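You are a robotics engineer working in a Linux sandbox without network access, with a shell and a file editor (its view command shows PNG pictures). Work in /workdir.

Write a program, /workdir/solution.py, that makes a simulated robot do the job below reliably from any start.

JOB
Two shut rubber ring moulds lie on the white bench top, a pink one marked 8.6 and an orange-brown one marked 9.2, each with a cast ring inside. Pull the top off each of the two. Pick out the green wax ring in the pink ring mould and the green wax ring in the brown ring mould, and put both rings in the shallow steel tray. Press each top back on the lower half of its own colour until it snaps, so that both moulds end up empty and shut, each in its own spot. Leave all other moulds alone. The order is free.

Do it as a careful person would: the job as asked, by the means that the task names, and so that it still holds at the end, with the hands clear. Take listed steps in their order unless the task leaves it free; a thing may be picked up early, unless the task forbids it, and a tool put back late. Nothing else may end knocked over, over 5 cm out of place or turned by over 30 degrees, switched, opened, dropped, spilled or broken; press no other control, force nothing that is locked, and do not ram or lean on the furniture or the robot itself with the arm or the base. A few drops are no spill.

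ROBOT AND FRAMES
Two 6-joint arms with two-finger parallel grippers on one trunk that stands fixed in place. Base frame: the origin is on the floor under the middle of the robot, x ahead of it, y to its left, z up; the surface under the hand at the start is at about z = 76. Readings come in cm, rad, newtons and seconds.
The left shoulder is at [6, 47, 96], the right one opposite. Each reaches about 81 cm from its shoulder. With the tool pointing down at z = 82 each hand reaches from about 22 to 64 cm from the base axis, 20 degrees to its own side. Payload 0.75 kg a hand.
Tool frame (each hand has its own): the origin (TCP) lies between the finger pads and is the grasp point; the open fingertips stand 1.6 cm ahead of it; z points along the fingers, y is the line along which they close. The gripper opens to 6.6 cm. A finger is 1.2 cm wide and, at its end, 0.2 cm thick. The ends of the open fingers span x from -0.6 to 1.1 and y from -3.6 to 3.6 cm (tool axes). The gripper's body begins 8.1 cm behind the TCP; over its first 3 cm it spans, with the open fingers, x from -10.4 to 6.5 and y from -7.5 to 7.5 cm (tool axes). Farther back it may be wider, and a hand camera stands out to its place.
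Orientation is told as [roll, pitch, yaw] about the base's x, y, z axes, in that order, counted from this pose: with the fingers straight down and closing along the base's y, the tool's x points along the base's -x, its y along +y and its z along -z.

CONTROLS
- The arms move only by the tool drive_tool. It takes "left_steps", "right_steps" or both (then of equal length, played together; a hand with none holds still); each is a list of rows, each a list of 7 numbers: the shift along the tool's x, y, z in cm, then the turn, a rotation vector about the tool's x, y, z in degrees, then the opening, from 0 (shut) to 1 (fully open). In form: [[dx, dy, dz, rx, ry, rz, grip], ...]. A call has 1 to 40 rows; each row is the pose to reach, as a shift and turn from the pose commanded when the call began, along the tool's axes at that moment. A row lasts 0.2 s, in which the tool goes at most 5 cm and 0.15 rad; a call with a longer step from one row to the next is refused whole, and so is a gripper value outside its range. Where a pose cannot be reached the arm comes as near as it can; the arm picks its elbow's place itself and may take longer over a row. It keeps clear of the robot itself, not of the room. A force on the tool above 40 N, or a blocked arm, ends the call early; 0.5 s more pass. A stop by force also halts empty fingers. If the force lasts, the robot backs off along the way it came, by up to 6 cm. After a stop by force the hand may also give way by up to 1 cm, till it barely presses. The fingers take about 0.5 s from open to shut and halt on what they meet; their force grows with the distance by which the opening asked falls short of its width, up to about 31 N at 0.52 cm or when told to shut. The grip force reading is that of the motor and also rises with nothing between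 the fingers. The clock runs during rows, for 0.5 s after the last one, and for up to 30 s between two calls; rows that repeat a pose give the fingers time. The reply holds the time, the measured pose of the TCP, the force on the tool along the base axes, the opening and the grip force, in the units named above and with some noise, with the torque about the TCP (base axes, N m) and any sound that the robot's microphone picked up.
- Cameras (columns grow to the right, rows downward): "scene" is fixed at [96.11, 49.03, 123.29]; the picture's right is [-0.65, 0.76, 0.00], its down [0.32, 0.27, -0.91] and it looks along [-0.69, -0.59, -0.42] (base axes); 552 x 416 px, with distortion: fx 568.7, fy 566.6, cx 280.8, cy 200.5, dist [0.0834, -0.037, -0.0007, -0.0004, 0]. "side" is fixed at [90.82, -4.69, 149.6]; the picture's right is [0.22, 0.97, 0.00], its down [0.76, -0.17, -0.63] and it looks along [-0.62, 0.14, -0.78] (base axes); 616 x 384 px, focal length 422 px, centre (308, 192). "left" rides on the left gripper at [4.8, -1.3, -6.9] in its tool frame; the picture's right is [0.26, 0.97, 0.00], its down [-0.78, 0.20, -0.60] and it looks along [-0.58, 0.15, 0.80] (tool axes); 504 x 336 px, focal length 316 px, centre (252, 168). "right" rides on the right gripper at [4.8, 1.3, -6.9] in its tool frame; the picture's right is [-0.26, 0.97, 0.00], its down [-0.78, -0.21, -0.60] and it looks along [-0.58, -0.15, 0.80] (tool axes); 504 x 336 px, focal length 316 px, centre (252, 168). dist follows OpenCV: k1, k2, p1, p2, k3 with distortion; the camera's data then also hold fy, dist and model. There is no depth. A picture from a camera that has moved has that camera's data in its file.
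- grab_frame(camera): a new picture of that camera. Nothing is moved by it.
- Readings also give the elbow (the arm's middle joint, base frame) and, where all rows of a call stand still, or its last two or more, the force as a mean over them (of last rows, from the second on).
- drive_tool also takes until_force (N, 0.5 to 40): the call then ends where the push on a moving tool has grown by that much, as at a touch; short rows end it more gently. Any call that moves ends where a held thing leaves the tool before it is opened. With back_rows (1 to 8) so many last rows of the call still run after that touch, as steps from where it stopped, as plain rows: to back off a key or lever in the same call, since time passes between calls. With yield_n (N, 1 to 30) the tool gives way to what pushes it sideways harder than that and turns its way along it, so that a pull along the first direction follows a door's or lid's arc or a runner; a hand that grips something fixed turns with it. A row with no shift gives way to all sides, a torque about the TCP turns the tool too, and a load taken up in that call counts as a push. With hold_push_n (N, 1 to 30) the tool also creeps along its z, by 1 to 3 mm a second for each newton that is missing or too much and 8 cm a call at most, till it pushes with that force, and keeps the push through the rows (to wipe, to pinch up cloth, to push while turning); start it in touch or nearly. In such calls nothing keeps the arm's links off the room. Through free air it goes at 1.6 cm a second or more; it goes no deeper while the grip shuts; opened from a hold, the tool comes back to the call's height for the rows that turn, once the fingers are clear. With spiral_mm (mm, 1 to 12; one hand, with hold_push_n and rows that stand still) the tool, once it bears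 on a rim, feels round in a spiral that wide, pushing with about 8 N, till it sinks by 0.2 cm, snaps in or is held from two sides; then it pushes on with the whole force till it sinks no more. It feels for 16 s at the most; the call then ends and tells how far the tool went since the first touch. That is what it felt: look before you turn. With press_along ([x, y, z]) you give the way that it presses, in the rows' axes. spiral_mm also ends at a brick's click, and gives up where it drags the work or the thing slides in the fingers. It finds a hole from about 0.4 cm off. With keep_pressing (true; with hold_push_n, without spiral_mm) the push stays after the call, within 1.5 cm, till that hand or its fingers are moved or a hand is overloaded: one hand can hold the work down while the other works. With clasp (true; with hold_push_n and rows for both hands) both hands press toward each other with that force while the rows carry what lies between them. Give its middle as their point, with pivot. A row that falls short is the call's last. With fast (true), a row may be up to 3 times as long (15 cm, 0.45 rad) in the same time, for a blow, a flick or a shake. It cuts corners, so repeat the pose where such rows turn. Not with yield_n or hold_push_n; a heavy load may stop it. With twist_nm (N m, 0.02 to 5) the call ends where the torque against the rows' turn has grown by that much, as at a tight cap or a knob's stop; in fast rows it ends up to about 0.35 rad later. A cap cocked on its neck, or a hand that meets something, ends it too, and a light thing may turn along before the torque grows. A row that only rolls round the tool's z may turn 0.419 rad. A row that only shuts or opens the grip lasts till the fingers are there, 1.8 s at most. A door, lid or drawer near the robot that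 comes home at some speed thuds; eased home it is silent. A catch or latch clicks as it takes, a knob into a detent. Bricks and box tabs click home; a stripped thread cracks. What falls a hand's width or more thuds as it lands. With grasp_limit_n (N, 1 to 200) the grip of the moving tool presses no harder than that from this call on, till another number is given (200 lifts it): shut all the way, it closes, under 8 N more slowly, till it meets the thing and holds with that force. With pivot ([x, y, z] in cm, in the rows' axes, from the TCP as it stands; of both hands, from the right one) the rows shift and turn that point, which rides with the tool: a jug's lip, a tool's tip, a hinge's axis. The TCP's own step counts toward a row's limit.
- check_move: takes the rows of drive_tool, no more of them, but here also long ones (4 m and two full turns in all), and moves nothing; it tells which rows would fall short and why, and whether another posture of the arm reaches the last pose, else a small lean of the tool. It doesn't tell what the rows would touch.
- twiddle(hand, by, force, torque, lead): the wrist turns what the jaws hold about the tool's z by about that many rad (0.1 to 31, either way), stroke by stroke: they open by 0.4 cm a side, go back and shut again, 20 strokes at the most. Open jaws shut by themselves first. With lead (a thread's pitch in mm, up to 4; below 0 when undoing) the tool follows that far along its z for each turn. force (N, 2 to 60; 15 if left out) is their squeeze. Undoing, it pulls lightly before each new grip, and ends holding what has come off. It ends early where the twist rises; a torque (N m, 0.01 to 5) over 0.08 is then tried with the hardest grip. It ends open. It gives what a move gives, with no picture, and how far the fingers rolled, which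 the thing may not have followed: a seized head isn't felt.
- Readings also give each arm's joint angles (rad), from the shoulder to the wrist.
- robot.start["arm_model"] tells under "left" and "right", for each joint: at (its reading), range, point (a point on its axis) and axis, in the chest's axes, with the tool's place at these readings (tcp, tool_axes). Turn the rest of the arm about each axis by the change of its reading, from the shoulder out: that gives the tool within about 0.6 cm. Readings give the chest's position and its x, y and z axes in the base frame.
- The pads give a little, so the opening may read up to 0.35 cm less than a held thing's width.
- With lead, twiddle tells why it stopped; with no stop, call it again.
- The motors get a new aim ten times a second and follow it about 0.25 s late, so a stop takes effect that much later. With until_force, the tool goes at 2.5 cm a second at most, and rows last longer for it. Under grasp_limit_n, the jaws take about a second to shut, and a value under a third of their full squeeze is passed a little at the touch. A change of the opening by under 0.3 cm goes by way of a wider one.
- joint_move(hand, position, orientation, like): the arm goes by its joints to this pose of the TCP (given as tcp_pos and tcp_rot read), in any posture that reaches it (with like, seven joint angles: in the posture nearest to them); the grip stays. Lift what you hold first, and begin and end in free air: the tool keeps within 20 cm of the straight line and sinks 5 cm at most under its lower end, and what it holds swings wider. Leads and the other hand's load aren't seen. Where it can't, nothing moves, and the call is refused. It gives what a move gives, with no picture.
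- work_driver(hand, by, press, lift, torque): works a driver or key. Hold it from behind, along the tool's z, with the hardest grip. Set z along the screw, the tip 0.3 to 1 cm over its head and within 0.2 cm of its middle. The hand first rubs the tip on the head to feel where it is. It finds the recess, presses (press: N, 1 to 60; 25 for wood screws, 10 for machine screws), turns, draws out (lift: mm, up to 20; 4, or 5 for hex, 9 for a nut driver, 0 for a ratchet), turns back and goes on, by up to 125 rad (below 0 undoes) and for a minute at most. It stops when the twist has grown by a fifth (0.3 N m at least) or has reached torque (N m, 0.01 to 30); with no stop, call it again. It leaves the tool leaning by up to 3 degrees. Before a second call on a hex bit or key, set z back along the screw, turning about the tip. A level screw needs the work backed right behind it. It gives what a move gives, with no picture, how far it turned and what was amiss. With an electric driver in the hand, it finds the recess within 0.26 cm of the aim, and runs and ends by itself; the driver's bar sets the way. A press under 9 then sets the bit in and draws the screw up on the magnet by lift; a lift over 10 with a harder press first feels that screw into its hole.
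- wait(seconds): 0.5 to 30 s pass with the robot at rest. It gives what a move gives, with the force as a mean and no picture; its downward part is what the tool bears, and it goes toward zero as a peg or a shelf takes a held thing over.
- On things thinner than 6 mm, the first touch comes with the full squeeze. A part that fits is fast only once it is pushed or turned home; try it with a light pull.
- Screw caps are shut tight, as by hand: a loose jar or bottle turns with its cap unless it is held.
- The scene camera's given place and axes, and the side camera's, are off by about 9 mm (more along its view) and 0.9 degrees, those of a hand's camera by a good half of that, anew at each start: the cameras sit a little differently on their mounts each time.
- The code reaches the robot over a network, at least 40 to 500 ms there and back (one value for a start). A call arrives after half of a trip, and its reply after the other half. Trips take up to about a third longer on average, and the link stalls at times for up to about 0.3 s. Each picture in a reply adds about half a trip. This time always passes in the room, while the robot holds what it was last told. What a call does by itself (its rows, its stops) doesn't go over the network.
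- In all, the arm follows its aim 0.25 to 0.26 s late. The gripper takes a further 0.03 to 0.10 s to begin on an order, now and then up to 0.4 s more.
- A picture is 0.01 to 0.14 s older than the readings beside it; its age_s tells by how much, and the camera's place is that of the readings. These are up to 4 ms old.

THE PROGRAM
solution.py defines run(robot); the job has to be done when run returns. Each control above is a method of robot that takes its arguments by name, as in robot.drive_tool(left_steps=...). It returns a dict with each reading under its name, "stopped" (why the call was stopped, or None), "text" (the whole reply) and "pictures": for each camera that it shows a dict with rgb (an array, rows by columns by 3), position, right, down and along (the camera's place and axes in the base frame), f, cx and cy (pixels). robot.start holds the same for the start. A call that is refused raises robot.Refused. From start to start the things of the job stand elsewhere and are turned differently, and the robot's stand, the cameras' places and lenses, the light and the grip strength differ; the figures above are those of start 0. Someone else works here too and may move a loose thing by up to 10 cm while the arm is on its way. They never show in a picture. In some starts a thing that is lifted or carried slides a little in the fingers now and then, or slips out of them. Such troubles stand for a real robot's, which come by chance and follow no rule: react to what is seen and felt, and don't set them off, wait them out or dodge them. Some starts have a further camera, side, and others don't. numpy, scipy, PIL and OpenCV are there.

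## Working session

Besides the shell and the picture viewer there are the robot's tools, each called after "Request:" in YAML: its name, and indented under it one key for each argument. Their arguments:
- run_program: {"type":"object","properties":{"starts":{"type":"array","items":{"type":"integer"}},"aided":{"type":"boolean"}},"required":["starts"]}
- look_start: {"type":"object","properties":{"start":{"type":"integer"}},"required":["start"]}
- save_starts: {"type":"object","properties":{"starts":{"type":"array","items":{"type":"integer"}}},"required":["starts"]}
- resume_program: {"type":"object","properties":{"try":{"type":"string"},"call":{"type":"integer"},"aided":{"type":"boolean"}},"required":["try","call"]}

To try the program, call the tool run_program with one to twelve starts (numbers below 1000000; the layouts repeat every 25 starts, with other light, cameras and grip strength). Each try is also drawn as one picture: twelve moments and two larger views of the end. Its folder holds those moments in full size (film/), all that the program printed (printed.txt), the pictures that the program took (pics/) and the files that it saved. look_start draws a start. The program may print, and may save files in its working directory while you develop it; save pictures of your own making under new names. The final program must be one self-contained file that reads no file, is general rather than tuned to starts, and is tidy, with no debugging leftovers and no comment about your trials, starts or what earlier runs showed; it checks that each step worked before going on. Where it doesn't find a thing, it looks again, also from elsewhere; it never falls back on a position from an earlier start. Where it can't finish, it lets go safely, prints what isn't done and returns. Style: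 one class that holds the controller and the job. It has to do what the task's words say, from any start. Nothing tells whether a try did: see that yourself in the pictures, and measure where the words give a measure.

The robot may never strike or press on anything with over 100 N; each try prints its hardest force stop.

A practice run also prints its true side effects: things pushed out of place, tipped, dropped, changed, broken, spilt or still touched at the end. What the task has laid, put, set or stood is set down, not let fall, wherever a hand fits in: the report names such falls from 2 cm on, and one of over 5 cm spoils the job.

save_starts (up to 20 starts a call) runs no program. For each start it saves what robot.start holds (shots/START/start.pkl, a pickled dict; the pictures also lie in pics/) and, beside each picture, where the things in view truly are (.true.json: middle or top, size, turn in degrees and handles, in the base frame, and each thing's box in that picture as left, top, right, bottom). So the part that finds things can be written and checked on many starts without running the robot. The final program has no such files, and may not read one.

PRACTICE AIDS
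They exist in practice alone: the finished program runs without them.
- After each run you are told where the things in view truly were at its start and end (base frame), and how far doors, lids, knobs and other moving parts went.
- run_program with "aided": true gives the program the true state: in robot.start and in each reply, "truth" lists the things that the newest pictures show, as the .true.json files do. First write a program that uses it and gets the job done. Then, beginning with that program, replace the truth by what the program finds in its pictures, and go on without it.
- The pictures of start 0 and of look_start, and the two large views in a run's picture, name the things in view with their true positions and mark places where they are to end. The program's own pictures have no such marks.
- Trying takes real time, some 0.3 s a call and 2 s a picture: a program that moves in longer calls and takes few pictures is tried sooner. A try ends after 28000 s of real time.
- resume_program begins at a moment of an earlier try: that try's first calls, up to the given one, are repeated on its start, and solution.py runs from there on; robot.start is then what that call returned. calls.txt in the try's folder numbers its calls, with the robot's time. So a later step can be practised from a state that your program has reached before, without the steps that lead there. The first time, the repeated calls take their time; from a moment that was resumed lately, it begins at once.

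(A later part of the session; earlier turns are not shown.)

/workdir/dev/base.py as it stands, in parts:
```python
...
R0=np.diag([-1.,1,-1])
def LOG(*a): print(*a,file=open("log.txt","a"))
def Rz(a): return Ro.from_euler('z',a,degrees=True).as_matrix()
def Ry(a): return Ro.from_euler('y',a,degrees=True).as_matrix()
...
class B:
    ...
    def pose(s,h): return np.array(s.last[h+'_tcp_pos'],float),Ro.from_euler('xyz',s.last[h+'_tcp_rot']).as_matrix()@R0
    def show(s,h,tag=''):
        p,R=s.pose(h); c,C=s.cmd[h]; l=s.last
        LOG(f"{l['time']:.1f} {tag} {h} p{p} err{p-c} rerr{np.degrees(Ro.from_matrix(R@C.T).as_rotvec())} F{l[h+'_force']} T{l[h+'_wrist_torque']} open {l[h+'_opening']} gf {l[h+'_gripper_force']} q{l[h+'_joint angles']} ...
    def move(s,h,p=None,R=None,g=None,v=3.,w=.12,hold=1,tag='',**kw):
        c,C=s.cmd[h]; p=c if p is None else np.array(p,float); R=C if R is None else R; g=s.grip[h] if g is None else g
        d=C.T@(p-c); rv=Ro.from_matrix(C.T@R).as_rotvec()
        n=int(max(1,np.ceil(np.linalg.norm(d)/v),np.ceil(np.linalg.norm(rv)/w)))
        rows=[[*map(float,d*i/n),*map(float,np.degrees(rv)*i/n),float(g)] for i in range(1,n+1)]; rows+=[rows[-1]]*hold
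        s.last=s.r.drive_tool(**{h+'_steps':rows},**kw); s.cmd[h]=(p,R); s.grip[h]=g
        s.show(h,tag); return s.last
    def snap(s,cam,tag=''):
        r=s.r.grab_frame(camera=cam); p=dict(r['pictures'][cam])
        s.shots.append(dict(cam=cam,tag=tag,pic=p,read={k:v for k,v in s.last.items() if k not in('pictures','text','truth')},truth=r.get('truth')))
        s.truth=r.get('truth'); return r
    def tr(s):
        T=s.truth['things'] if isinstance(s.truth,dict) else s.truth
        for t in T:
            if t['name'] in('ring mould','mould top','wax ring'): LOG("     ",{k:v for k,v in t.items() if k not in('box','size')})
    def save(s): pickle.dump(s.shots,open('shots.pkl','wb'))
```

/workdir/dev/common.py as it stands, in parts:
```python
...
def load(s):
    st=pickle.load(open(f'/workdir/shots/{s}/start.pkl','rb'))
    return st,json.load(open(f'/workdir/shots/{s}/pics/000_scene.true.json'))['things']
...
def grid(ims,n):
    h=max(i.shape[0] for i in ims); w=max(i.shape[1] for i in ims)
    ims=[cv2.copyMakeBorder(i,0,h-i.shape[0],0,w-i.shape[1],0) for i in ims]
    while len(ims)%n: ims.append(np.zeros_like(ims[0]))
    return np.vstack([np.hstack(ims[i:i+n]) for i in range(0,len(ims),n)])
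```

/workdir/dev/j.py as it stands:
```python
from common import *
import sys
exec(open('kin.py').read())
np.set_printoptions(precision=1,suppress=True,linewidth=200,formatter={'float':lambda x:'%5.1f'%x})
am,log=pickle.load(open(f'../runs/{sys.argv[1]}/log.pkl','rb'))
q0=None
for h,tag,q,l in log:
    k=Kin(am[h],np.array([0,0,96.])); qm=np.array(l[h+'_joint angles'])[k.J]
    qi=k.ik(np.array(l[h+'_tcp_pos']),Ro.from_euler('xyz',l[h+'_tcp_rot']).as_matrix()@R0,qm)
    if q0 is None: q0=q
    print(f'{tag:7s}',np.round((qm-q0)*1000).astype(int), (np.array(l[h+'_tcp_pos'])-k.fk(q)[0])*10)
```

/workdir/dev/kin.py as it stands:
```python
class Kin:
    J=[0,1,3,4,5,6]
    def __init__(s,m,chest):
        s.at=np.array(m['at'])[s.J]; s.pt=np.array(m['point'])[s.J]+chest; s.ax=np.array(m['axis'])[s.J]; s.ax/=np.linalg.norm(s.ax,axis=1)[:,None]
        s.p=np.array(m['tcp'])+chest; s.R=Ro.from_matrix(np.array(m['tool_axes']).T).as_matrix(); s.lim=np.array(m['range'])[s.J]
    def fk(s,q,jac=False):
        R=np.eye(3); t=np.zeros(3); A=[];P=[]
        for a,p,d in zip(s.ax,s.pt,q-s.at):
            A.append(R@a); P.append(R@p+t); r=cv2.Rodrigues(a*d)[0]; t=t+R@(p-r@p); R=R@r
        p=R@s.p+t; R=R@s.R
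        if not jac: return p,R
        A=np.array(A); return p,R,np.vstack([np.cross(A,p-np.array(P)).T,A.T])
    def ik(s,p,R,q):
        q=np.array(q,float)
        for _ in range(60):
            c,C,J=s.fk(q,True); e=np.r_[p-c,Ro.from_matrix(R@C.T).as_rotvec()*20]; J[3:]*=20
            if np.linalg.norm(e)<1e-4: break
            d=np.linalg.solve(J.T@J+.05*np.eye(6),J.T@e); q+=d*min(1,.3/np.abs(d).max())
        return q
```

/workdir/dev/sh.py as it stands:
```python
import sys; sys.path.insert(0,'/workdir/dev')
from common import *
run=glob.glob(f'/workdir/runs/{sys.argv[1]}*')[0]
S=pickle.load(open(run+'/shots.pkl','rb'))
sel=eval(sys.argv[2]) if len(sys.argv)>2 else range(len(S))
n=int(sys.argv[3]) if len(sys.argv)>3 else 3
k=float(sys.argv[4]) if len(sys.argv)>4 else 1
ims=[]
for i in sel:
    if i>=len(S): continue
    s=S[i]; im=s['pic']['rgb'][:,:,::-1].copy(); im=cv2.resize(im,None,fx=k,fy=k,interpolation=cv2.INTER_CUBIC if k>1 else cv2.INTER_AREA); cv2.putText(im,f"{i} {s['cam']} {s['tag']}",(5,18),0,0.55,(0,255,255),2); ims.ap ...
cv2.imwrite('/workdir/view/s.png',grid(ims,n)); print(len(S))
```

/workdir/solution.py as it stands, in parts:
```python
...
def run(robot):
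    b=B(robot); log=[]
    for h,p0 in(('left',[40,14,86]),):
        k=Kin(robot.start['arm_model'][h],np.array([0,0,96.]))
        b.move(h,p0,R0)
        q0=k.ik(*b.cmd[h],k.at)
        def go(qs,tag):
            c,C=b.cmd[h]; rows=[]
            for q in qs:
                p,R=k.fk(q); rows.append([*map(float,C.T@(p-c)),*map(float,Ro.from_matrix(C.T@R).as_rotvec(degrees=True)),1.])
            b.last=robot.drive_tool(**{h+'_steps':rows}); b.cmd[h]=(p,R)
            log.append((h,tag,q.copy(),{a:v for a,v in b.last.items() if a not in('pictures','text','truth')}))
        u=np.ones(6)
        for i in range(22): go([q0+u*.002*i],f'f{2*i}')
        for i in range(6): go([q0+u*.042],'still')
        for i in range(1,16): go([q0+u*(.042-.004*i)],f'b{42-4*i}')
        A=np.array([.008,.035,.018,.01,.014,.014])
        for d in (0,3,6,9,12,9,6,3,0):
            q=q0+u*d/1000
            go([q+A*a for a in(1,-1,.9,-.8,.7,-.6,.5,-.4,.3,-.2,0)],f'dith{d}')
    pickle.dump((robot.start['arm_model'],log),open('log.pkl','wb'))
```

Request:
run_program:
  starts: [0]
  aided: true

```text
start 0: the program crashed; ended at 36 s after 45 calls; force stops 0; side effects: none; picture: runs/005_start0/film.png
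truly, at the start (base frame, cm): ring mould middle [40.0, 14.0, 77.0], turned -90.0 degrees; steel ring tray top [56.7, -0.2, 76.3], turned 174.0 degrees; ring mould middle [40.0, 0.0, 77.0], turned 0.0 degrees; mould top middle [40.0, 0.0, 78.5], turned 0.0 degrees; mould top middle [40.0, 14.0, 78.5], turned -90.0 degrees; bench scale tare button middle [53.4, -22.5, 77.9], slid to -0.0 (shut 0.0, open 0.2); talc tin lid middle [54.5, 20.0, 77.8], turned -90.0 degrees; steel ring tray middle [56.7, -0.2, 76.8], turned 174.0 degrees; talc tin middle [54.5, 20.0, 77.1], turned -90.0 degrees; bench scale middle [62.0, -17.0, 76.9], turned -90.0 degrees; rubber stamp middle [54.0, -34.0, 79.6], turned -84.0 degrees; wax offcut middle [65.2, 9.7, 76.4], turned -50.0 degrees; wax offcut middle [68.1, 22.9, 76.7], turned -80.0 degrees
truly, at the end (base frame, cm): ring mould middle [40.0, 14.0, 77.0], turned -90.0 degrees; steel ring tray top [56.7, -0.2, 76.3], turned 174.0 degrees; ring mould middle [40.0, 0.0, 77.0], turned 0.0 degrees; mould top middle [40.0, 14.0, 78.5], turned -90.0 degrees; mould top middle [40.0, 0.0, 78.5], turned 0.0 degrees; talc tin lid middle [54.5, 20.0, 77.8], turned -90.0 degrees; talc tin middle [54.5, 20.0, 77.1], turned -90.0 degrees; steel ring tray middle [56.7, -0.2, 76.8], turned 174.0 degrees; wax offcut middle [65.2, 9.7, 76.4], turned -50.0 degrees; wax offcut middle [68.1, 22.9, 76.7], turned -80.0 degrees; wax offcut middle [70.2, 18.9, 76.7], turned -120.0 degrees; scrap wax tub middle [70.0, 21.0, 78.7], turned -95.0 degrees; bench scale tare button middle [53.4, -22.5, 77.9], slid to -0.0 (shut 0.0, open 0.2); wax offcut middle [72.3, 23.3, 76.7], turned 80.0 degrees; ring size mandrel middle [72.0, 2.0, 83.7], turned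 -90.0 degrees; bench scale middle [62.0, -17.0, 76.9], turned -90.0 degrees
truly, parts that move: bench scale tare button slides from 0 (shut) to 2 (open) mm: -0 at the start, -0 to -0 on the way, -0 at the end
Traceback (most recent call last):
  File "solution.py", line 72, in run
    go([q+A*a for a in(1,-1,.9,-.8,.7,-.6,.5,-.4,.3,-.2,0)],f'dith{d}')
    ~~^^^^^^^^^^^^^^^^^^^^^^^^^^^^^^^^^^^^^^^^^^^^^^^^^^^^^^^^^^^^^^^^^
  File "solution.py", line 63, in go
    b.last=robot.drive_tool(**{h+'_steps':rows}); b.cmd[h]=(p,R)
           ~~~~~~~~~~~~~~~~^^^^^^^^^^^^^^^^^^^^^
Refused: row 2 steps farther than a row can; nothing moved
```

```bash
cd /workdir/dev; python3 j.py 005_start0
```

```text
Traceback (most recent call last):
  File "/workdir/dev/j.py", line 5, in <module>
    am,log=pickle.load(open(f'../runs/{sys.argv[1]}/log.pkl','rb'))
                       ~~~~^^^^^^^^^^^^^^^^^^^^^^^^^^^^^^^^^^^^^^^
FileNotFoundError: [Errno 2] No such file or directory: '../runs/005_start0/log.pkl'
```

```bash
cd /workdir; sed -i 's/for a in(1,-1,.9,-.8,.7,-.6,.5,-.4,.3,-.2,0)/for a in(.8,-.8,.8,-.7,.7,-.6,.5,-.4,.3,-.2,0)/; s/A=np.array(\[.008,.035,.018,.01,.014,.014\])/A=np.array([.008,.035,-.018,.01,.014,.014])/' solution.py
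```

```text
(no output)
```

Request:
run_program:
  starts: [0]
  aided: true

```text
start 0: the program ran to its end; ended at 61 s after 53 calls; force stops 0; side effects: none; picture: runs/006_start0/film.png
truly, at the start (base frame, cm): ring mould middle [40.0, 14.0, 77.0], turned -90.0 degrees; steel ring tray top [56.7, -0.2, 76.3], turned 174.0 degrees; ring mould middle [40.0, 0.0, 77.0], turned 0.0 degrees; mould top middle [40.0, 0.0, 78.5], turned 0.0 degrees; mould top middle [40.0, 14.0, 78.5], turned -90.0 degrees; bench scale tare button middle [53.4, -22.5, 77.9], slid to -0.0 (shut 0.0, open 0.2); talc tin lid middle [54.5, 20.0, 77.8], turned -90.0 degrees; steel ring tray middle [56.7, -0.2, 76.8], turned 174.0 degrees; talc tin middle [54.5, 20.0, 77.1], turned -90.0 degrees; bench scale middle [62.0, -17.0, 76.9], turned -90.0 degrees; rubber stamp middle [54.0, -34.0, 79.6], turned -84.0 degrees; wax offcut middle [65.2, 9.7, 76.4], turned -50.0 degrees; wax offcut middle [68.1, 22.9, 76.7], turned -80.0 degrees
truly, at the end (base frame, cm): ring mould middle [40.0, 14.0, 77.0], turned -90.0 degrees; steel ring tray top [56.7, -0.2, 76.3], turned 174.0 degrees; ring mould middle [40.0, 0.0, 77.0], turned 0.0 degrees; mould top middle [40.0, 14.0, 78.5], turned -90.0 degrees; mould top middle [40.0, 0.0, 78.5], turned 0.0 degrees; talc tin lid middle [54.5, 20.0, 77.8], turned -90.0 degrees; talc tin middle [54.5, 20.0, 77.1], turned -90.0 degrees; steel ring tray middle [56.7, -0.2, 76.8], turned 174.0 degrees; wax offcut middle [65.2, 9.7, 76.4], turned -50.0 degrees; wax offcut middle [68.1, 22.9, 76.7], turned -80.0 degrees; wax offcut middle [70.2, 18.9, 76.7], turned -120.0 degrees; scrap wax tub middle [70.0, 21.0,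 78.7], turned -95.0 degrees; bench scale tare button middle [53.4, -22.5, 77.9], slid to -0.0 (shut 0.0, open 0.2); ring size mandrel middle [72.0, 2.0, 83.7], turned -90.0 degrees; wax offcut middle [72.3, 23.3, 76.7], turned 80.0 degrees; bench scale middle [62.0, -17.0, 76.9], turned -90.0 degrees
truly, parts that move: bench scale tare button slides from 0 (shut) to 2 (open) mm: -0 at the start, -0 to -0 on the way, -0 at the end
```

```bash
cd /workdir/dev; python3 j.py 006_start0
```

```text
f0      [ 0 -5 -3 -3 11  1] [  0.2   1.3   2.6]
f2      [ 0 -3 -3 -3 11  1] [  1.7   1.0   4.1]
f4      [ 5 -3 -3 -3  7  2] [  2.5  -0.9   5.4]
f6      [ 7 -3  0  1  7  6] [  2.0  -1.3   5.7]
f8      [ 8 -1  2  4 11  6] [  2.6  -1.4   6.0]
f10     [10  1  4  4 11 15] [  2.9  -1.3   6.2]
f12     [10  2  6 11 11 15] [  3.4  -1.8   6.2]
f14     [12  2 12 11  9 15] [  3.0  -0.4   5.5]
f16     [14  4 14 11 13 15] [  3.4  -0.4   6.2]
f18     [17  4 14 11 14 18] [  4.2  -1.2   7.4]
f20     [17 11 14 16 23 18] [  3.2  -0.1   5.9]
f22     [17 11 16 16 23 18] [  4.2   0.2   6.2]
f24     [22 13 21 16 23 23] [  3.8  -0.3   6.4]
f26     [22 16 21 23 23 23] [  4.0  -0.7   5.5]
f28     [24 20 26 23 25 25] [  3.2   0.3   4.1]
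f30     [28 22 26 23 28 29] [  3.6  -0.3   5.1]
f32     [28 25 26 30 28 29] [  4.0  -0.9   4.8]
f34     [29 25 26 30 30 29] [  5.1  -0.9   5.5]
f36     [35 30 30 30 37 36] [  2.8  -0.9   4.3]
f38     [36 30 39 30 35 36] [  2.6   0.3   3.5]
f40     [38 34 39 37 39 36] [  1.9  -0.1   3.3]
f42     [40 34 40 37 39 36] [  3.1  -0.3   4.1]
still   [40 34 40 37 39 36] [  2.9  -0.2   3.9]
still   [40 34 40 37 39 36] [  2.7  -0.2   3.7]
still   [40 34 40 37 39 36] [  2.6  -0.1   3.6]
still   [40 34 42 37 39 36] [  2.4  -0.1   3.4]
still   [40 34 42 37 39 36] [  2.2   0.0   3.2]
still   [42 35 42 37 39 36] [  2.1   0.0   3.1]
b38     [40 35 42 37 39 36] [ -1.4   0.4   0.4]
b34     [38 35 35 30 41 34] [ -1.9   0.5  -0.8]
b30     [29 35 33 30 39 27] [ -1.9   2.4  -3.0]
b26     [28 35 32 25 27 25] [ -3.2   1.8  -5.7]
b22     [26 35 30 20 23 25] [ -4.1   2.0  -7.8]
b18     [22 35 26 15 16 23] [ -3.7   2.4  -9.9]
b14     [17 35 23 11 16 22] [ -4.8   3.1 -11.8]
b10     [14 34 16  8 13 11] [ -4.9   2.9 -13.0]
b6      [12 34 12  6 11  9] [ -6.1   2.7 -14.8]
b2      [ 7 32 11  4  0  6] [ -6.1   2.4 -16.5]
b-2     [ 1 32  0  2  0  1] [ -5.3   1.6 -16.4]
b-6     [-2 27 -1 -8 -1 -5] [ -5.2   3.1 -16.7]
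b-10    [ -7  20  -1 -10  -6  -6] [ -5.7   3.0 -16.1]
b-14    [-11  15  -5 -10 -12 -10] [ -5.6   2.7 -16.2]
b-18    [-14   9  -8 -18 -19 -17] [ -5.3   2.5 -16.0]
dith0   [ 3  9 -3 -4  2  2] [ -0.7  -0.3  -3.5]
dith3   [ 3 13  2  1  0 -1] [  0.1   0.4  -4.2]
dith6   [ 7 13  6  4  9  2] [ -0.6   0.6  -2.8]
dith9   [10 15  4  6 16  9] [ -0.3   0.2  -1.2]
dith12  [15 18 14  9 11 11] [ -1.2   0.2  -2.9]
dith9   [10 18  9  6  9  8] [ -0.6   0.9  -4.0]
dith6   [ 7 16  4  4  9  4] [ -1.0   0.8  -4.7]
dith3   [ 5 16  9  1 -3  2] [ -1.6   1.3  -7.6]
dith0   [ 0 16  0  1  0 -1] [ -0.9   1.6  -7.4]
```

```bash
cd /workdir; cat > dev/ctl.py <<'E'
def tool(heading,lean,flip=False):
    """fingers lean from straight down toward heading; flip: the camera side faces the heading"""
    return Rz(heading)@Ry(-lean)@(Rz(180) if flip else np.eye(3))@R0
class C(B):
    def __init__(s,robot):
        B.__init__(s,robot)
        am=robot.start.get('arm_model') or pickle.load(open('/workdir/shots/0/start.pkl','rb'))['arm_model']
        s.k={h:Kin(am[h],np.array([0,0,96.])) for h in s.cmd}
        s.lead={h:np.array([[3,10,5,3,4,5],[-3,-28,-7,-3,-7,-4]])/1000. for h in s.cmd}
    def q(s,h): return s.k[h].ik(*s.pose(h),np.array(s.last[h+'_joint angles'])[Kin.J])
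    def play(s,h,qs,g=None,hold=0,**kw):
        g=s.grip[h] if g is None else g; k=s.k[h]
        poses=[]; a,A=s.cmd[h]
        for q in qs:
            p,R=k.fk(q); rv=Ro.from_matrix(A.T@R).as_rotvec()
            n=int(max(1,np.ceil(np.linalg.norm(p-a)/4.8),np.ceil(np.linalg.norm(rv)/.145)))
            poses+=[(a+(p-a)*i/n,A@Ro.from_rotvec(rv*i/n).as_matrix()) for i in range(1,n+1)]; a,A=p,R
        poses+=[poses[-1]]*hold
        for i in range(0,len(poses),20):
            c,Cc=s.cmd[h]; part=poses[i:i+20]
            rows=[[*map(float,Cc.T@(p-c)),*map(float,Ro.from_matrix(Cc.T@R).as_rotvec(degrees=True)),float(g)] for p,R in part]
            s.last=s.r.drive_tool(**{h+'_steps':rows},**kw); s.cmd[h]=part[-1]; s.grip[h]=g
            extra=s.last['text'].split('chest axes')[1].split('\n')[1:]
            if extra or s.last['stopped']: LOG('   TEXT',extra,s.last['stopped'])
            ks=[k for k in s.last if not k.startswith(('left','right','chest')) and k not in('time','text','stopped','pictures','truth')]
            if ks: LOG('   KEYS',{k:s.last[k] for k in ks})
            if s.last['stopped']: s.cmd[h]=s.pose(h); return False
        return True
    def go(s,h,p,R,g=None,v=3.,w=.12,hold=0,learn=True,tag=None,**kw):
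        k=s.k[h]; a,A=s.pose(h); p=np.array(p,float); q0=q=s.q(h); off=k.ik(*s.cmd[h],q)-q
        rv=Ro.from_matrix(A.T@R).as_rotvec()
        n=int(max(1,np.ceil(np.linalg.norm(p-a)/v),np.ceil(np.linalg.norm(rv)/w))); qs=[]; L=s.lead[h]; ref=q.copy(); dr=np.zeros(6)
        for i in range(1,n+1):
            q=k.ik(a+(p-a)*i/n,A@Ro.from_rotvec(rv*i/n).as_matrix(),q)
            mv=np.abs(q-ref)>.0015; dr=np.where(mv,np.sign(q-ref),dr); ref=np.where(mv,q,ref)
            off=np.where(dr>0,L[0],np.where(dr<0,L[1],off)); qs.append(q+off)
        ok=s.play(h,qs,g,hold,**kw)
        if ok and learn:
            q1=s.q(h); seen=qs[-1]-q1
            for j in range(6):
                if dr[j]: r=0 if dr[j]>0 else 1; L[r,j]+=.6*(seen[j]-L[r,j])
        e=s.pose(h)[0]-p; er=Ro.from_matrix(s.pose(h)[1]@R.T).as_rotvec(degrees=True)
        LOG(f"{s.last['time']:.1f} {tag or ''} {h} to {p} err {e} {er} F{s.last[h+'_force']} open {s.last[h+'_opening']} gf {s.last[h+'_gripper_force']}")
        return e
    def settle(s,h,p,R,tol=.1,n=6,**kw):
        for i in range(n):
            e=s.go(h,p,R,**kw)
            if np.linalg.norm(e)<tol: break
        return e
    def swing(s,h,p,R,g=None):
        k=s.k[h]; q0=s.q(h); best=None
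        for a in(-2.5,0,2.5):
            q=q0.copy(); q[3]=0;q[4]=1.; q[5]=a; q=k.ik(np.array(p,float),R,q); q[5]=(q[5]+np.pi)%(2*np.pi)-np.pi
            if np.linalg.norm(k.fk(q)[0]-p)<.05 and (best is None or abs(q[3])<abs(best[3])): best=q
        LOG('swing',h,q0,best)
        n=int(np.abs(best-q0).max()/.1)+1
        s.play(h,[q0+(best-q0)*i/n for i in range(1,n+1)],g); s.show(h)
E
cat dev/base.py dev/kin.py dev/ctl.py > solution.py; cat >> solution.py <<'E'
def run(robot):
    b=C(robot)
    try:
        Rh=tool(90,45); Rp=tool(-90,20,True)
        b.swing('right',[40,-12,92],Rh)
        b.swing('left',[40,6,94],Rp); b.snap('left','high')
        tip=np.array([40,-1.9,76.75]); ph=tip-1.6*Rh[:,2]
        b.settle('right',ph-5*Rh[:,2],Rh,tol=.3); b.snap('right','pre')
        b.settle('right',ph,Rh,v=1); b.snap('right','at')
        b.move('right',g=0,hold=2); b.snap('right','shut'); b.snap('left'); b.tr()
        tip=np.array([40,0.3,78.3]); pp=tip-1.6*Rp[:,2]
        b.settle('left',pp-4*Rp[:,2],Rp,tol=.3); b.snap('left','pre')
        b.settle('left',pp,Rp,v=1); b.snap('left','at')
        b.move('left',g=0,hold=2); b.snap('left','shut'); b.snap('right'); b.snap('scene'); b.tr()
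        for i in range(1,9):
            b.go('left',pp+[0,0,.4*i],Rp,learn=False,tag='pull'); b.show('right'); 
            if i%2==0: b.snap('right',f'pull{i}'); b.tr()
        b.go('left',pp+[0,10,6],Rp); b.snap('right','away'); b.snap('left'); b.snap('scene'); b.tr()
        b.go('left',pp+[0,20,12],Rp)
        b.move('right',g=1,hold=2)
        b.go('right',ph-5*Rh[:,2],Rh); b.snap('right','back')
        b.go('right',[40,-3,83],tool(90,10)); b.snap('right','over')
        b.go('right',[40,-1,81],tool(90,10)); b.snap('right','over'); b.tr()
        b.go('right',[39,0,81],tool(0,0)); b.snap('right','over')
        b.go('right',[37,0,81],tool(0,30)); b.snap('right','over')
        b.go('right',[37,-10,92],tool(0,0)); b.snap('scene')
    finally: b.save()
E
```

```text
(no output)
```

Request:
run_program:
  starts: [7]
  aided: true

```text
start 7: the program ran to its end; ended at 52 s after 57 calls; force stops 0; side effects: cooling mould/cap is still touched; picture: runs/007_start7/film.png
truly, at the start (base frame, cm): ring mould middle [40.0, 14.0, 77.0], turned -90.0 degrees; wax ring middle [41.1, 14.0, 77.6], turned -90.0 degrees; steel ring tray top [52.7, 2.9, 76.3], turned 68.0 degrees; ring mould middle [40.0, 0.0, 77.0], turned 0.0 degrees; mould top middle [40.0, 14.0, 78.5], turned -90.0 degrees; talc tin lid middle [54.5, 20.0, 77.8], turned -90.0 degrees; mould top middle [40.0, 0.0, 78.5], turned 0.0 degrees; talc tin middle [54.5, 20.0, 77.1], turned -90.0 degrees; steel ring tray middle [52.7, 2.9, 76.8], turned 68.0 degrees; bench scale tare button middle [53.4, -22.5, 77.9], slid to -0.0 (shut 0.0, open 0.2); wax offcut middle [65.2, 9.7, 76.4], turned -50.0 degrees; wax offcut middle [68.1, 22.9, 76.7], turned -80.0 degrees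; scrap wax tub middle [70.0, 21.0, 78.7], turned -95.0 degrees; wax offcut middle [70.2, 18.9, 76.7], turned -120.0 degrees; bench scale middle [62.0, -17.0, 76.9], turned -90.0 degrees; rubber stamp middle [54.0, -34.0, 79.6], turned -84.0 degrees
truly, at the end (base frame, cm): ring mould middle [40.0, 14.0, 77.0], turned -90.0 degrees; wax ring middle [41.1, 14.0, 77.6], turned -90.0 degrees; steel ring tray top [52.7, 2.9, 76.3], turned 68.0 degrees; ring mould middle [39.8, 0.1, 77.0], turned -2.0 degrees; wax ring middle [39.9, 1.3, 77.6], turned -4.0 degrees; mould top middle [39.7, 20.5, 91.0], turned -2.0 degrees; mould top middle [40.0, 14.0, 78.5], turned -90.0 degrees; talc tin lid middle [54.5, 20.0, 77.8], turned -90.0 degrees; talc tin middle [54.5, 20.0, 77.1], turned -90.0 degrees; bench scale tare button middle [53.4, -22.5, 77.9], slid to -0.0 (shut 0.0, open 0.2); steel ring tray middle [52.7, 2.9, 76.8], turned 68.0 degrees; bench scale middle [62.0, -17.0, 76.9], turned -90.0 degrees; wax offcut middle [68.1, 22.9, 76.7], turned -80.0 degrees; wax offcut middle [65.2, 9.7, 76.4], turned -50.0 degrees; rubber stamp middle [54.0, -34.0, 79.6], turned -84.0 degrees; scrap wax tub middle [70.0, 21.0, 78.7], turned -95.0 degrees
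truly, parts that move: bench scale tare button slides from 0 (shut) to 2 (open) mm: -0 at the start, -0 to -0 on the way, -0 at the end
```

```bash
cd /workdir; grep -v "40.0, 14.0\|41.1, 14.0" runs/007*/log.txt | cut -c1-200; python3 dev/sh.py 007 "range(21)" 4 0.85
```

```text
swing right [0.92 0.37 1.25 0.   1.54 0.92] [ 0.55  0.31  1.84  1.    0.8  -1.69]
6.6  right p[ 39.86 -11.81  91.12] err[-0.14  0.19 -0.88] rerr[-0.7   1.31  0.27] F[15.1, 10.0, -3.4] T[-0.05, 0.21, 0.27] open 6.62 gf 0.0 q[0.555, 0.339, 0.0, 1.833, 0.995, 0.805, -1.676] stop=None 
swing left [ 0.68  0.27  1.47 -0.    1.41  0.68] [0.79 0.48 1.33 0.28 1.09 2.26]
10.4  left p[40.04  6.36 94.29] err[0.04 0.36 0.29] rerr[ 0.17 -0.22 -0.43] F[-10.6, 11.2, -0.9] T[0.32, 0.2, -0.16] open 6.6 gf 0.0 q[0.784, 0.468, 0.0, 1.339, 0.272, 1.101, 2.251] stop=None snd=[]
12.0  right to [40.   -6.57 81.42] err [-0.1  -0.05  0.05] [0.09 0.   0.07] F[-10.1, -9.4, 5.7] open 6.62 gf 0.0
13.9  right to [40.   -3.03 77.88] err [-0.02  0.04  0.15] [ 0.09 -0.08  0.1 ] F[-10.4, -11.8, 7.6] open 6.62 gf 0.1
14.8  right to [40.   -3.03 77.88] err [0.06 0.12 0.15] [ 0.09 -0.12  0.  ] F[-8.5, -10.8, 8.4] open 6.62 gf 0.0
15.6  right to [40.   -3.03 77.88] err [0.07 0.12 0.14] [ 0.09  0.08 -0.42] F[-0.2, 0.1, 6.1] open 6.61 gf 0.0
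16.5  right to [40.   -3.03 77.88] err [0.06 0.11 0.14] [ 0.26  0.16 -0.34] F[0.5, 2.5, 3.9] open 6.54 gf 0.1
17.3  right to [40.   -3.03 77.88] err [0.05 0.09 0.13] [ 0.32  0.36 -0.42] F[0.9, 1.0, 6.7] open 6.54 gf 0.0
18.1  right to [40.   -3.03 77.88] err [0.05 0.08 0.13] [ 0.32  0.36 -0.42] F[-0.3, 1.5, 5.9] open 6.54 gf 0.1
19.6  right p[39.7  -2.87 78.  ] err[-0.1   0.77  1.32] rerr[1.4  0.35 0.02] F[-3.7, -1.4, 9.4] T[0.38, 0.56, 0.27] open 4.98 gf 31.1 q[0.724, 0.747, 0.0, 1.642, 1.307, 0.59, -1.93] stop=None snd=[]
      {'name': 'ring mould', 'centre': [39.6, 0.2, 77.0], 'yaw': -2.0, 'tilt': 0, 'foot_top_z': [76.0, 78.1]}
      {'name': 'mould top', 'centre': [39.6, 0.2, 78.5], 'yaw': -2.0, 'tilt': 0, 'foot_top_z': [77.7, 79.3]}
21.3  left to [40.    2.22 83.56] err [0.16 0.06 0.05] [ 0.12 -0.11 -0.06] F[-10.1, 14.0, 2.6] open 6.6 gf 0.1
23.1  left to [40.    0.85 79.8 ] err [0.07 0.05 0.06] [ 0.12 -0.22 -0.14] F[-11.2, 12.2, 5.0] open 6.6 gf 0.1
23.9  left to [40.    0.85 79.8 ] err [ 0.07 -0.08  0.04] [-0.11 -0.38 -0.14] F[-5.3, 7.7, 5.0] open 6.6 gf 0.0
24.8  left to [40.    0.85 79.8 ] err [-0.05 -0.09  0.03] [-0.17  0.11 -0.03] F[-9.3, 10.8, 3.1] open 6.6 gf 0.1
25.6  left to [40.    0.85 79.8 ] err [ 0.   -0.01  0.02] [ 0.12 -0.11 -0.06] F[-1.1, 1.3, 2.1] open 6.6 gf 0.0
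27.2  left p[39.92  0.82 79.78] err[ 0.16 -0.07  0.51] rerr[-0.35 -0.44 -0.05] F[-11.4, 11.1, 2.3] T[-0.29, -0.32, 0.13] open 4.99 gf 31.3 q[0.86, 0.794, 0.0, 1.269, 0.304, 0.836, 2.25] stop=None snd=
      {'name': 'ring mould', 'centre': [39.8, 0.1, 77.0], 'yaw': -2.0, 'tilt': 0, 'foot_top_z': [76.0, 78.1]}
      {'name': 'mould top', 'centre': [39.7, 0.1, 78.5], 'yaw': -2.0, 'tilt': 0, 'foot_top_z': [77.7, 79.3]}
   TEXT ['heard: pop'] None
   KEYS {'heard': 'pop'}
28.5 pull left to [40.    0.85 80.2 ] err [-0.12  0.05 -0.23] [0.4  0.54 0.1 ] F[-0.1, -2.0, -8.1] open 4.99 gf 31.1
28.5  right p[39.82 -2.89 77.99] err[0.02 0.75 1.31] rerr[ 1.4   0.23 -0.1 ] F[-1.8, -0.4, 7.9] T[0.16, 0.43, 0.16] open 4.96 gf 31.3 q[0.724, 0.747, 0.0, 1.641, 1.304, 0.586, -1.929] stop=None snd=[(
29.3 pull left to [40.    0.85 80.6 ] err [-0.04  0.04 -0.48] [0.4  0.38 0.05] F[10.1, -14.4, -8.1] open 4.99 gf 30.9
29.3  right p[39.83 -2.89 77.99] err[0.03 0.75 1.31] rerr[ 1.34  0.23 -0.1 ] F[-2.7, 0.0, 8.4] T[0.17, 0.5, 0.19] open 4.96 gf 31.4 q[0.724, 0.747, 0.0, 1.641, 1.304, 0.586, -1.929] stop=None snd=[]
      {'name': 'ring mould', 'centre': [39.8, 0.1, 77.0], 'yaw': -2.0, 'tilt': 0, 'foot_top_z': [76.0, 78.1]}
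      {'name': 'mould top', 'centre': [39.8, 0.2, 78.8], 'yaw': -2.0, 'tilt': 0, 'foot_top_z': [78.1, 79.6]}
30.4 pull left to [40.    0.85 81.  ] err [ 0.    0.16 -0.51] [ 0.58 -0.   -0.27] F[5.9, -9.3, -8.6] open 4.99 gf 31.2
30.4  right p[39.84 -2.89 77.99] err[0.04 0.75 1.31] rerr[ 1.34  0.15 -0.18] F[-2.0, 0.6, 8.4] T[0.11, 0.41, 0.18] open 4.95 gf 30.7 q[0.723, 0.747, 0.0, 1.641, 1.304, 0.586, -1.929] stop=None snd=[]
31.2 pull left to [40.    0.85 81.4 ] err [-0.05  0.16 -0.56] [ 0.52  0.27 -0.2 ] F[10.4, -13.8, -8.0] open 4.99 gf 30.6
31.2  right p[39.84 -2.89 77.99] err[0.04 0.75 1.31] rerr[ 1.34  0.15 -0.18] F[-2.0, -0.6, 8.0] T[0.16, 0.46, 0.13] open 4.95 gf 30.6 q[0.723, 0.747, 0.0, 1.641, 1.304, 0.586, -1.929] stop=None snd=[]
      {'name': 'ring mould', 'centre': [39.8, 0.1, 77.0], 'yaw': -2.0, 'tilt': 0, 'foot_top_z': [76.0, 78.1]}
      {'name': 'wax ring', 'centre': [39.8, 1.2, 77.6], 'yaw': -4.0, 'tilt': 4, 'foot_top_z': [76.9, 78.3]}
      {'name': 'mould top', 'centre': [39.8, 0.3, 79.6], 'yaw': -2.0, 'tilt': 0, 'foot_top_z': [78.8, 80.4]}
32.2 pull left to [40.    0.85 81.8 ] err [-0.1   0.08 -0.57] [0.52 0.76 0.03] F[0.3, -1.1, -9.7] open 4.99 gf 31.5
32.2  right p[39.85 -2.89 77.99] err[0.05 0.75 1.31] rerr[ 1.34  0.15 -0.18] F[-2.0, 0.3, 9.0] T[0.14, 0.39, 0.06] open 4.95 gf 31.2 q[0.723, 0.747, 0.0, 1.641, 1.304, 0.585, -1.929] stop=None snd=[]
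33.0 pull left to [40.    0.85 82.2 ] err [ 0.07  0.1  -0.52] [0.52 0.16 0.35] F[13.8, -15.3, -6.6] open 4.99 gf 30.8
33.0  right p[39.85 -2.89 77.99] err[0.05 0.75 1.31] rerr[ 1.34  0.15 -0.18] F[-1.6, 0.0, 8.0] T[0.15, 0.34, 0.07] open 4.95 gf 30.8 q[0.723, 0.747, 0.0, 1.641, 1.304, 0.585, -1.929] stop=None snd=[]
      {'name': 'ring mould', 'centre': [39.8, 0.1, 77.0], 'yaw': -2.0, 'tilt': 0, 'foot_top_z': [76.0, 78.1]}
      {'name': 'wax ring', 'centre': [39.8, 1.2, 77.6], 'yaw': -4.0, 'tilt': 4, 'foot_top_z': [76.9, 78.3]}
      {'name': 'mould top', 'centre': [39.9, 0.3, 80.5], 'yaw': -2.0, 'tilt': 0, 'foot_top_z': [79.7, 81.3]}
34.0 pull left to [40.    0.85 82.6 ] err [-0.17  0.27 -0.73] [ 0.8   0.76 -0.09] F[6.3, -7.4, -7.5] open 4.99 gf 30.6
34.0  right p[39.85 -2.89 77.99] err[0.05 0.75 1.31] rerr[ 1.34  0.15 -0.18] F[-1.5, -1.1, 8.2] T[0.17, 0.34, 0.07] open 4.95 gf 31.1 q[0.723, 0.747, 0.0, 1.641, 1.304, 0.585, -1.929] stop=None snd=[]
34.8 pull left to [40.    0.85 83.  ] err [-0.02  0.26 -0.8 ] [1.09 0.38 0.28] F[-2.9, 4.0, -11.7] open 4.99 gf 31.2
34.8  right p[39.86 -2.9  77.99] err[0.06 0.74 1.31] rerr[ 1.34  0.15 -0.18] F[-1.4, 0.3, 9.7] T[0.12, 0.27, 0.07] open 4.94 gf 31.0 q[0.723, 0.747, 0.0, 1.641, 1.304, 0.585, -1.929] stop=None snd=[]
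      {'name': 'ring mould', 'centre': [39.8, 0.1, 77.0], 'yaw': -2.0, 'tilt': 0, 'foot_top_z': [76.0, 78.1]}
      {'name': 'wax ring', 'centre': [39.8, 1.2, 77.6], 'yaw': -4.0, 'tilt': 4, 'foot_top_z': [76.9, 78.3]}
      {'name': 'mould top', 'centre': [39.9, 0.4, 81.0], 'yaw': -2.0, 'tilt': 1, 'foot_top_z': [80.1, 81.8]}
36.3  left to [40.   10.85 85.8 ] err [ 0.2  -0.16 -0.  ] [-0.11 -0.    0.07] F[14.1, -11.9, -4.3] open 4.99 gf 30.8
      {'name': 'ring mould', 'centre': [39.8, 0.1, 77.0], 'yaw': -2.0, 'tilt': 0, 'foot_top_z': [76.0, 78.1]}
      {'name': 'wax ring', 'centre': [39.8, 1.2, 77.6], 'yaw': -4.0, 'tilt': 4, 'foot_top_z': [76.9, 78.3]}
      {'name': 'mould top', 'centre': [40.0, 10.1, 84.6], 'yaw': -2.0, 'tilt': 0, 'foot_top_z': [83.8, 85.4]}
38.2  left to [40.   20.85 91.8 ] err [0.02 0.03 0.32] [-0.4   0.16  0.07] F[13.0, -7.3, -3.3] open 4.99 gf 30.7
40.4  right p[39.93 -2.83 78.05] err[0.13 0.81 1.37] rerr[ 1.68 -0.21 -0.03] F[1.5, 1.0, 0.3] T[-0.08, -0.17, -0.01] open 6.52 gf 0.0 q[0.723, 0.747, 0.0, 1.641, 1.316, 0.585, -1.944] stop=None snd=[]
41.5  right to [40.   -6.57 81.42] err [-0.16  0.08  0.07] [-0.19 -0.37  0.34] F[11.5, 9.3, -9.1] open 6.52 gf 0.1
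43.5  right to [40. -3. 83.] err [ 0.02 -0.09 -0.19] [-0.43 -0.17  0.33] F[-14.3, -17.7, 0.9] open 6.52 gf 0.1
44.4  right to [40. -1. 81.] err [-0.09 -0.2   0.03] [-0.26  0.23 -0.18] F[-14.9, -18.0, 1.6] open 6.52 gf 0.2
      {'name': 'ring mould', 'centre': [39.8, 0.1, 77.0], 'yaw': -2.0, 'tilt': 0, 'foot_top_z': [76.0, 78.0]}
      {'name': 'wax ring', 'centre': [39.9, 1.3, 77.6], 'yaw': -4.0, 'tilt': 4, 'foot_top_z': [76.9, 78.3]}
      {'name': 'mould top', 'centre': [39.7, 20.4, 90.9], 'yaw': -2.0, 'tilt': 1, 'foot_top_z': [90.1, 91.8]}
48.0  right to [39.  0. 81.] err [ 0.09  0.11 -0.2 ] [-0.4  -0.17  0.23] F[-11.3, -16.4, 2.3] open 6.52 gf 0.1
49.8  right to [37.  0. 81.] err [-0.07  0.09 -0.29] [ 0.1   0.32 -0.46] F[8.6, 21.0, -6.6] open 6.52 gf 0.1
51.7  right to [ 37. -10.  92.] err [ 0.07 -0.05 -0.02] [ 0.12 -0.29  0.63] F[-1.7, -1.6, -9.5] open 6.52 gf 0.2
23
```

View /workdir/view/s.png

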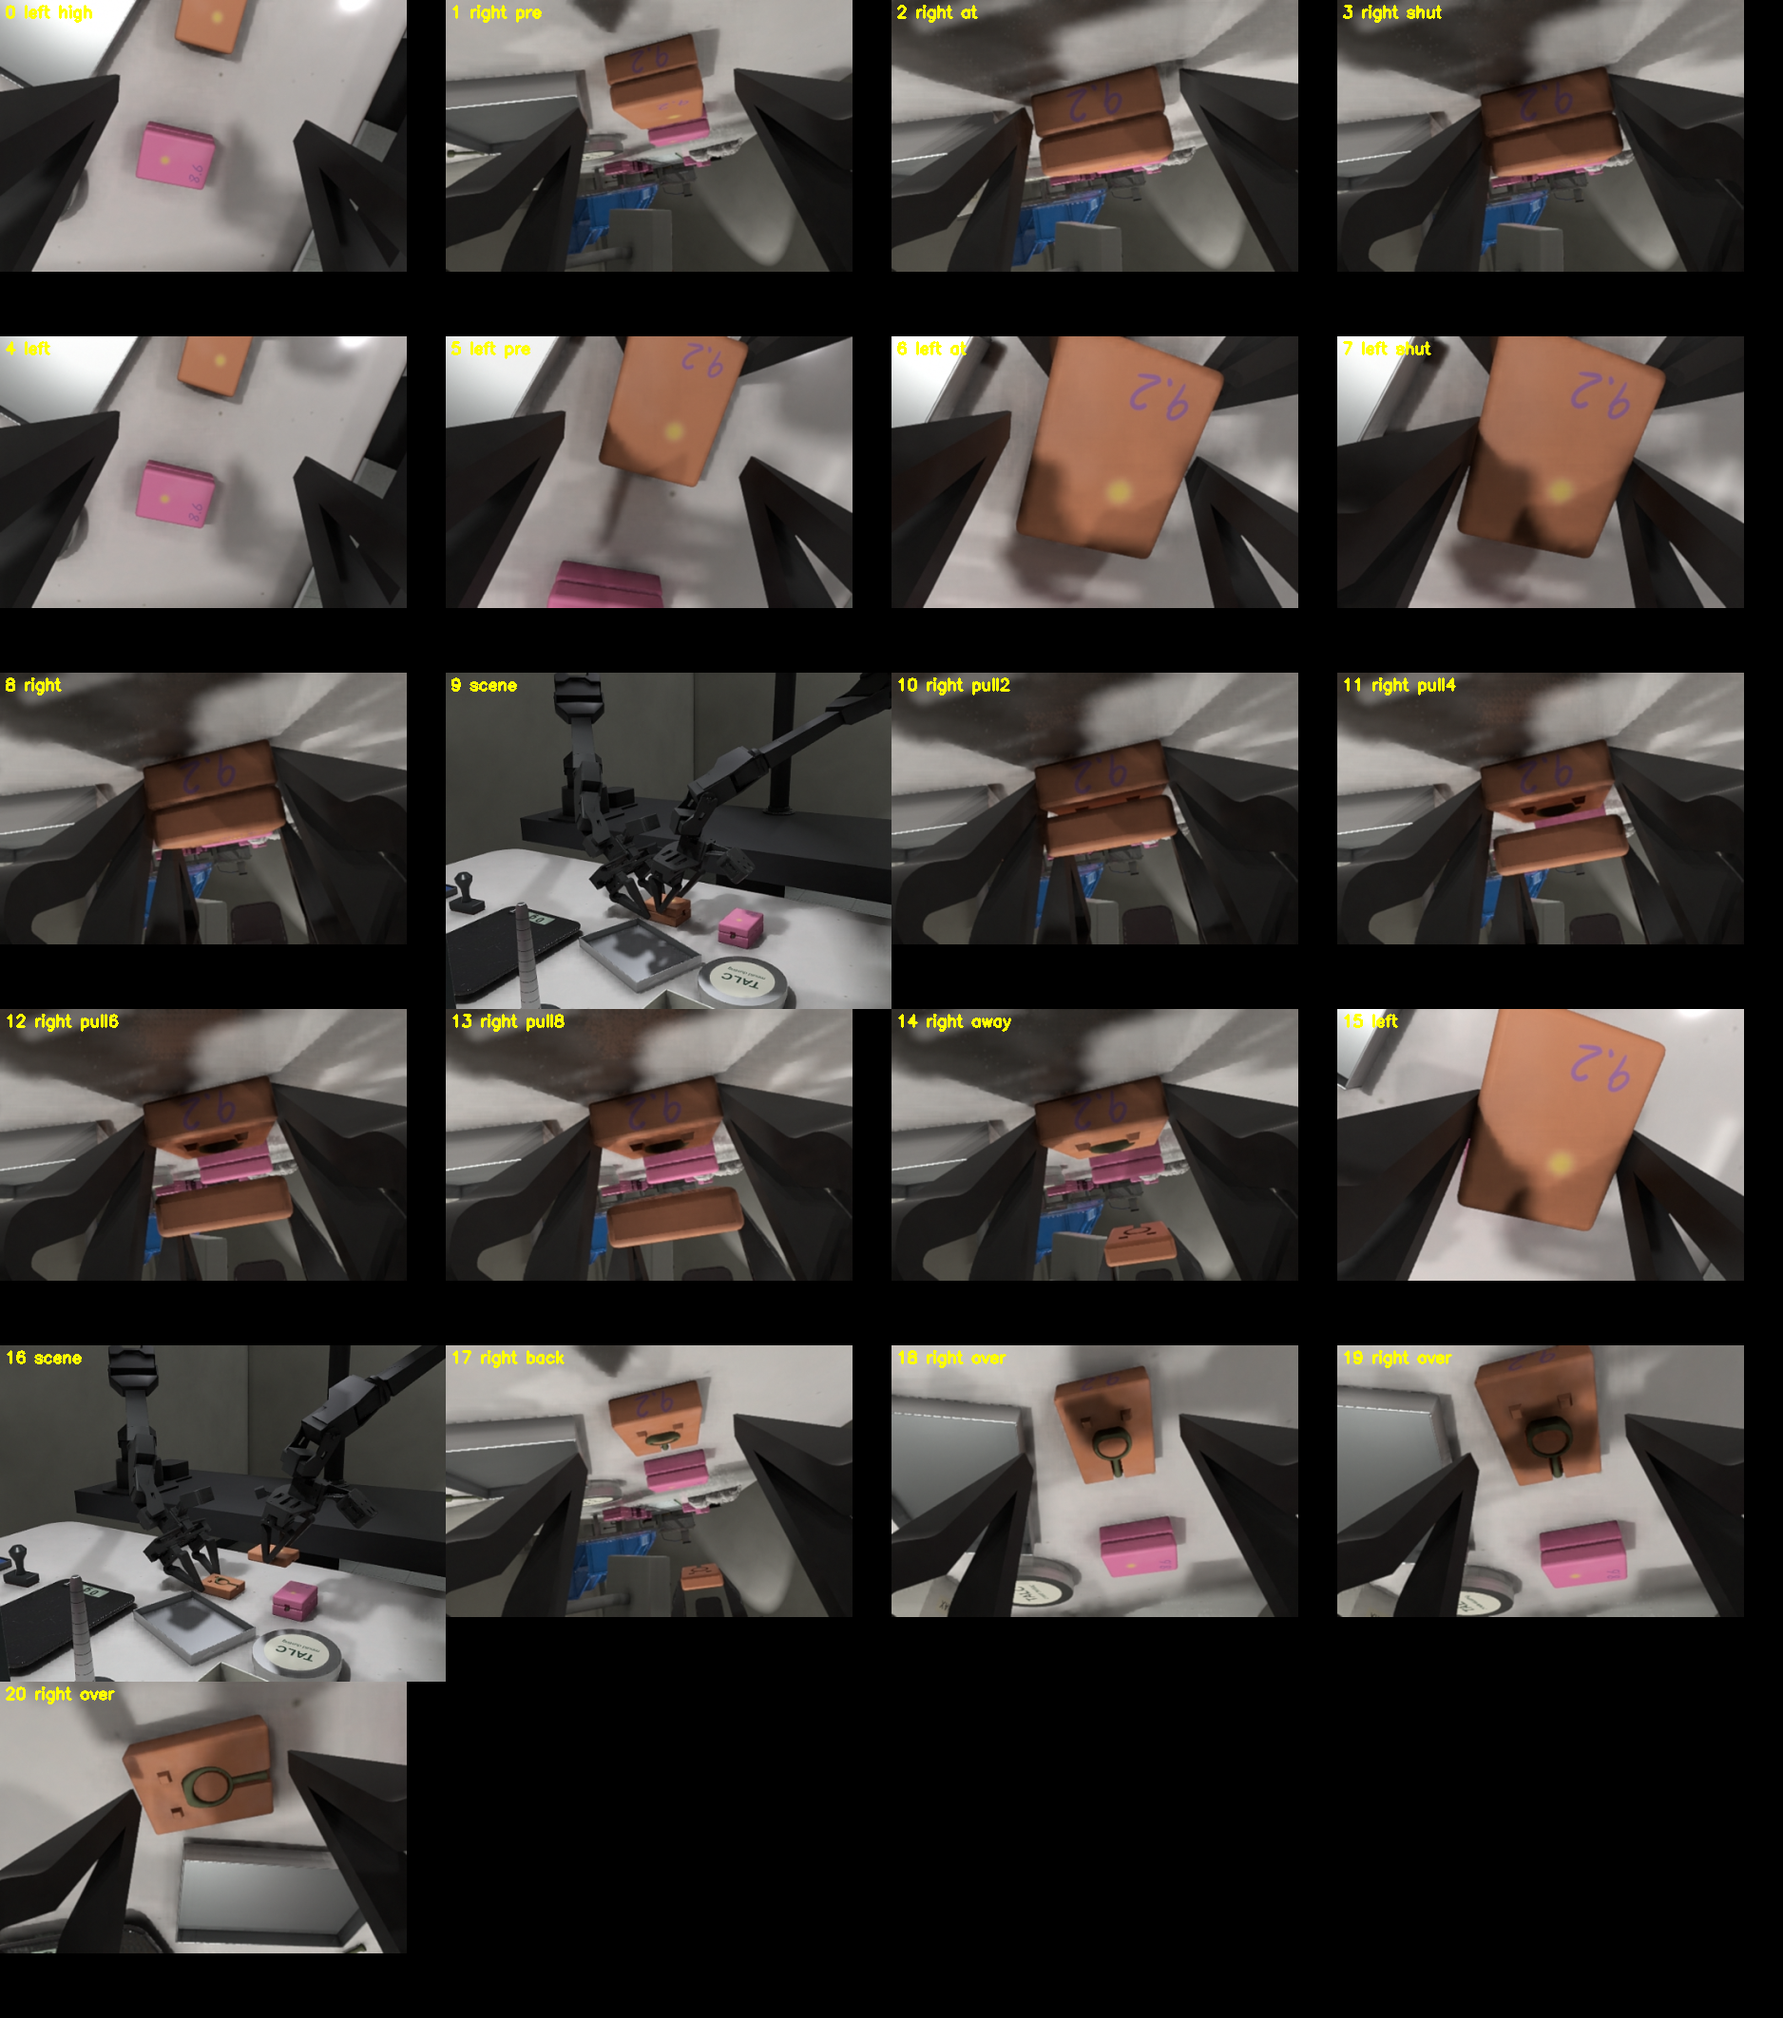

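```bash
cd /workdir/dev; cat > z.py <<'E'
from common import *
S=pickle.load(open('../runs/007_start7/shots.pkl','rb'))
ims=[]
for i,c in((14,(240,150)),(17,(262,95)),(20,(245,115)),(21,(255,115)),(14,(310,290)),(18,(270,115))):
    im=cv2.getRectSubPix(S[i]['pic']['rgb'][:,:,::-1].copy(),(200,150),c)
    im=(255*(im/255.)**.65).astype(np.uint8)
    ims.append(cv2.resize(im,None,fx=2.8,fy=2.8,interpolation=cv2.INTER_CUBIC)[::-1,::-1])
cv2.imwrite('../view/z.png',grid(ims,3))
E
python3 z.py
```

```text
(no output)
```

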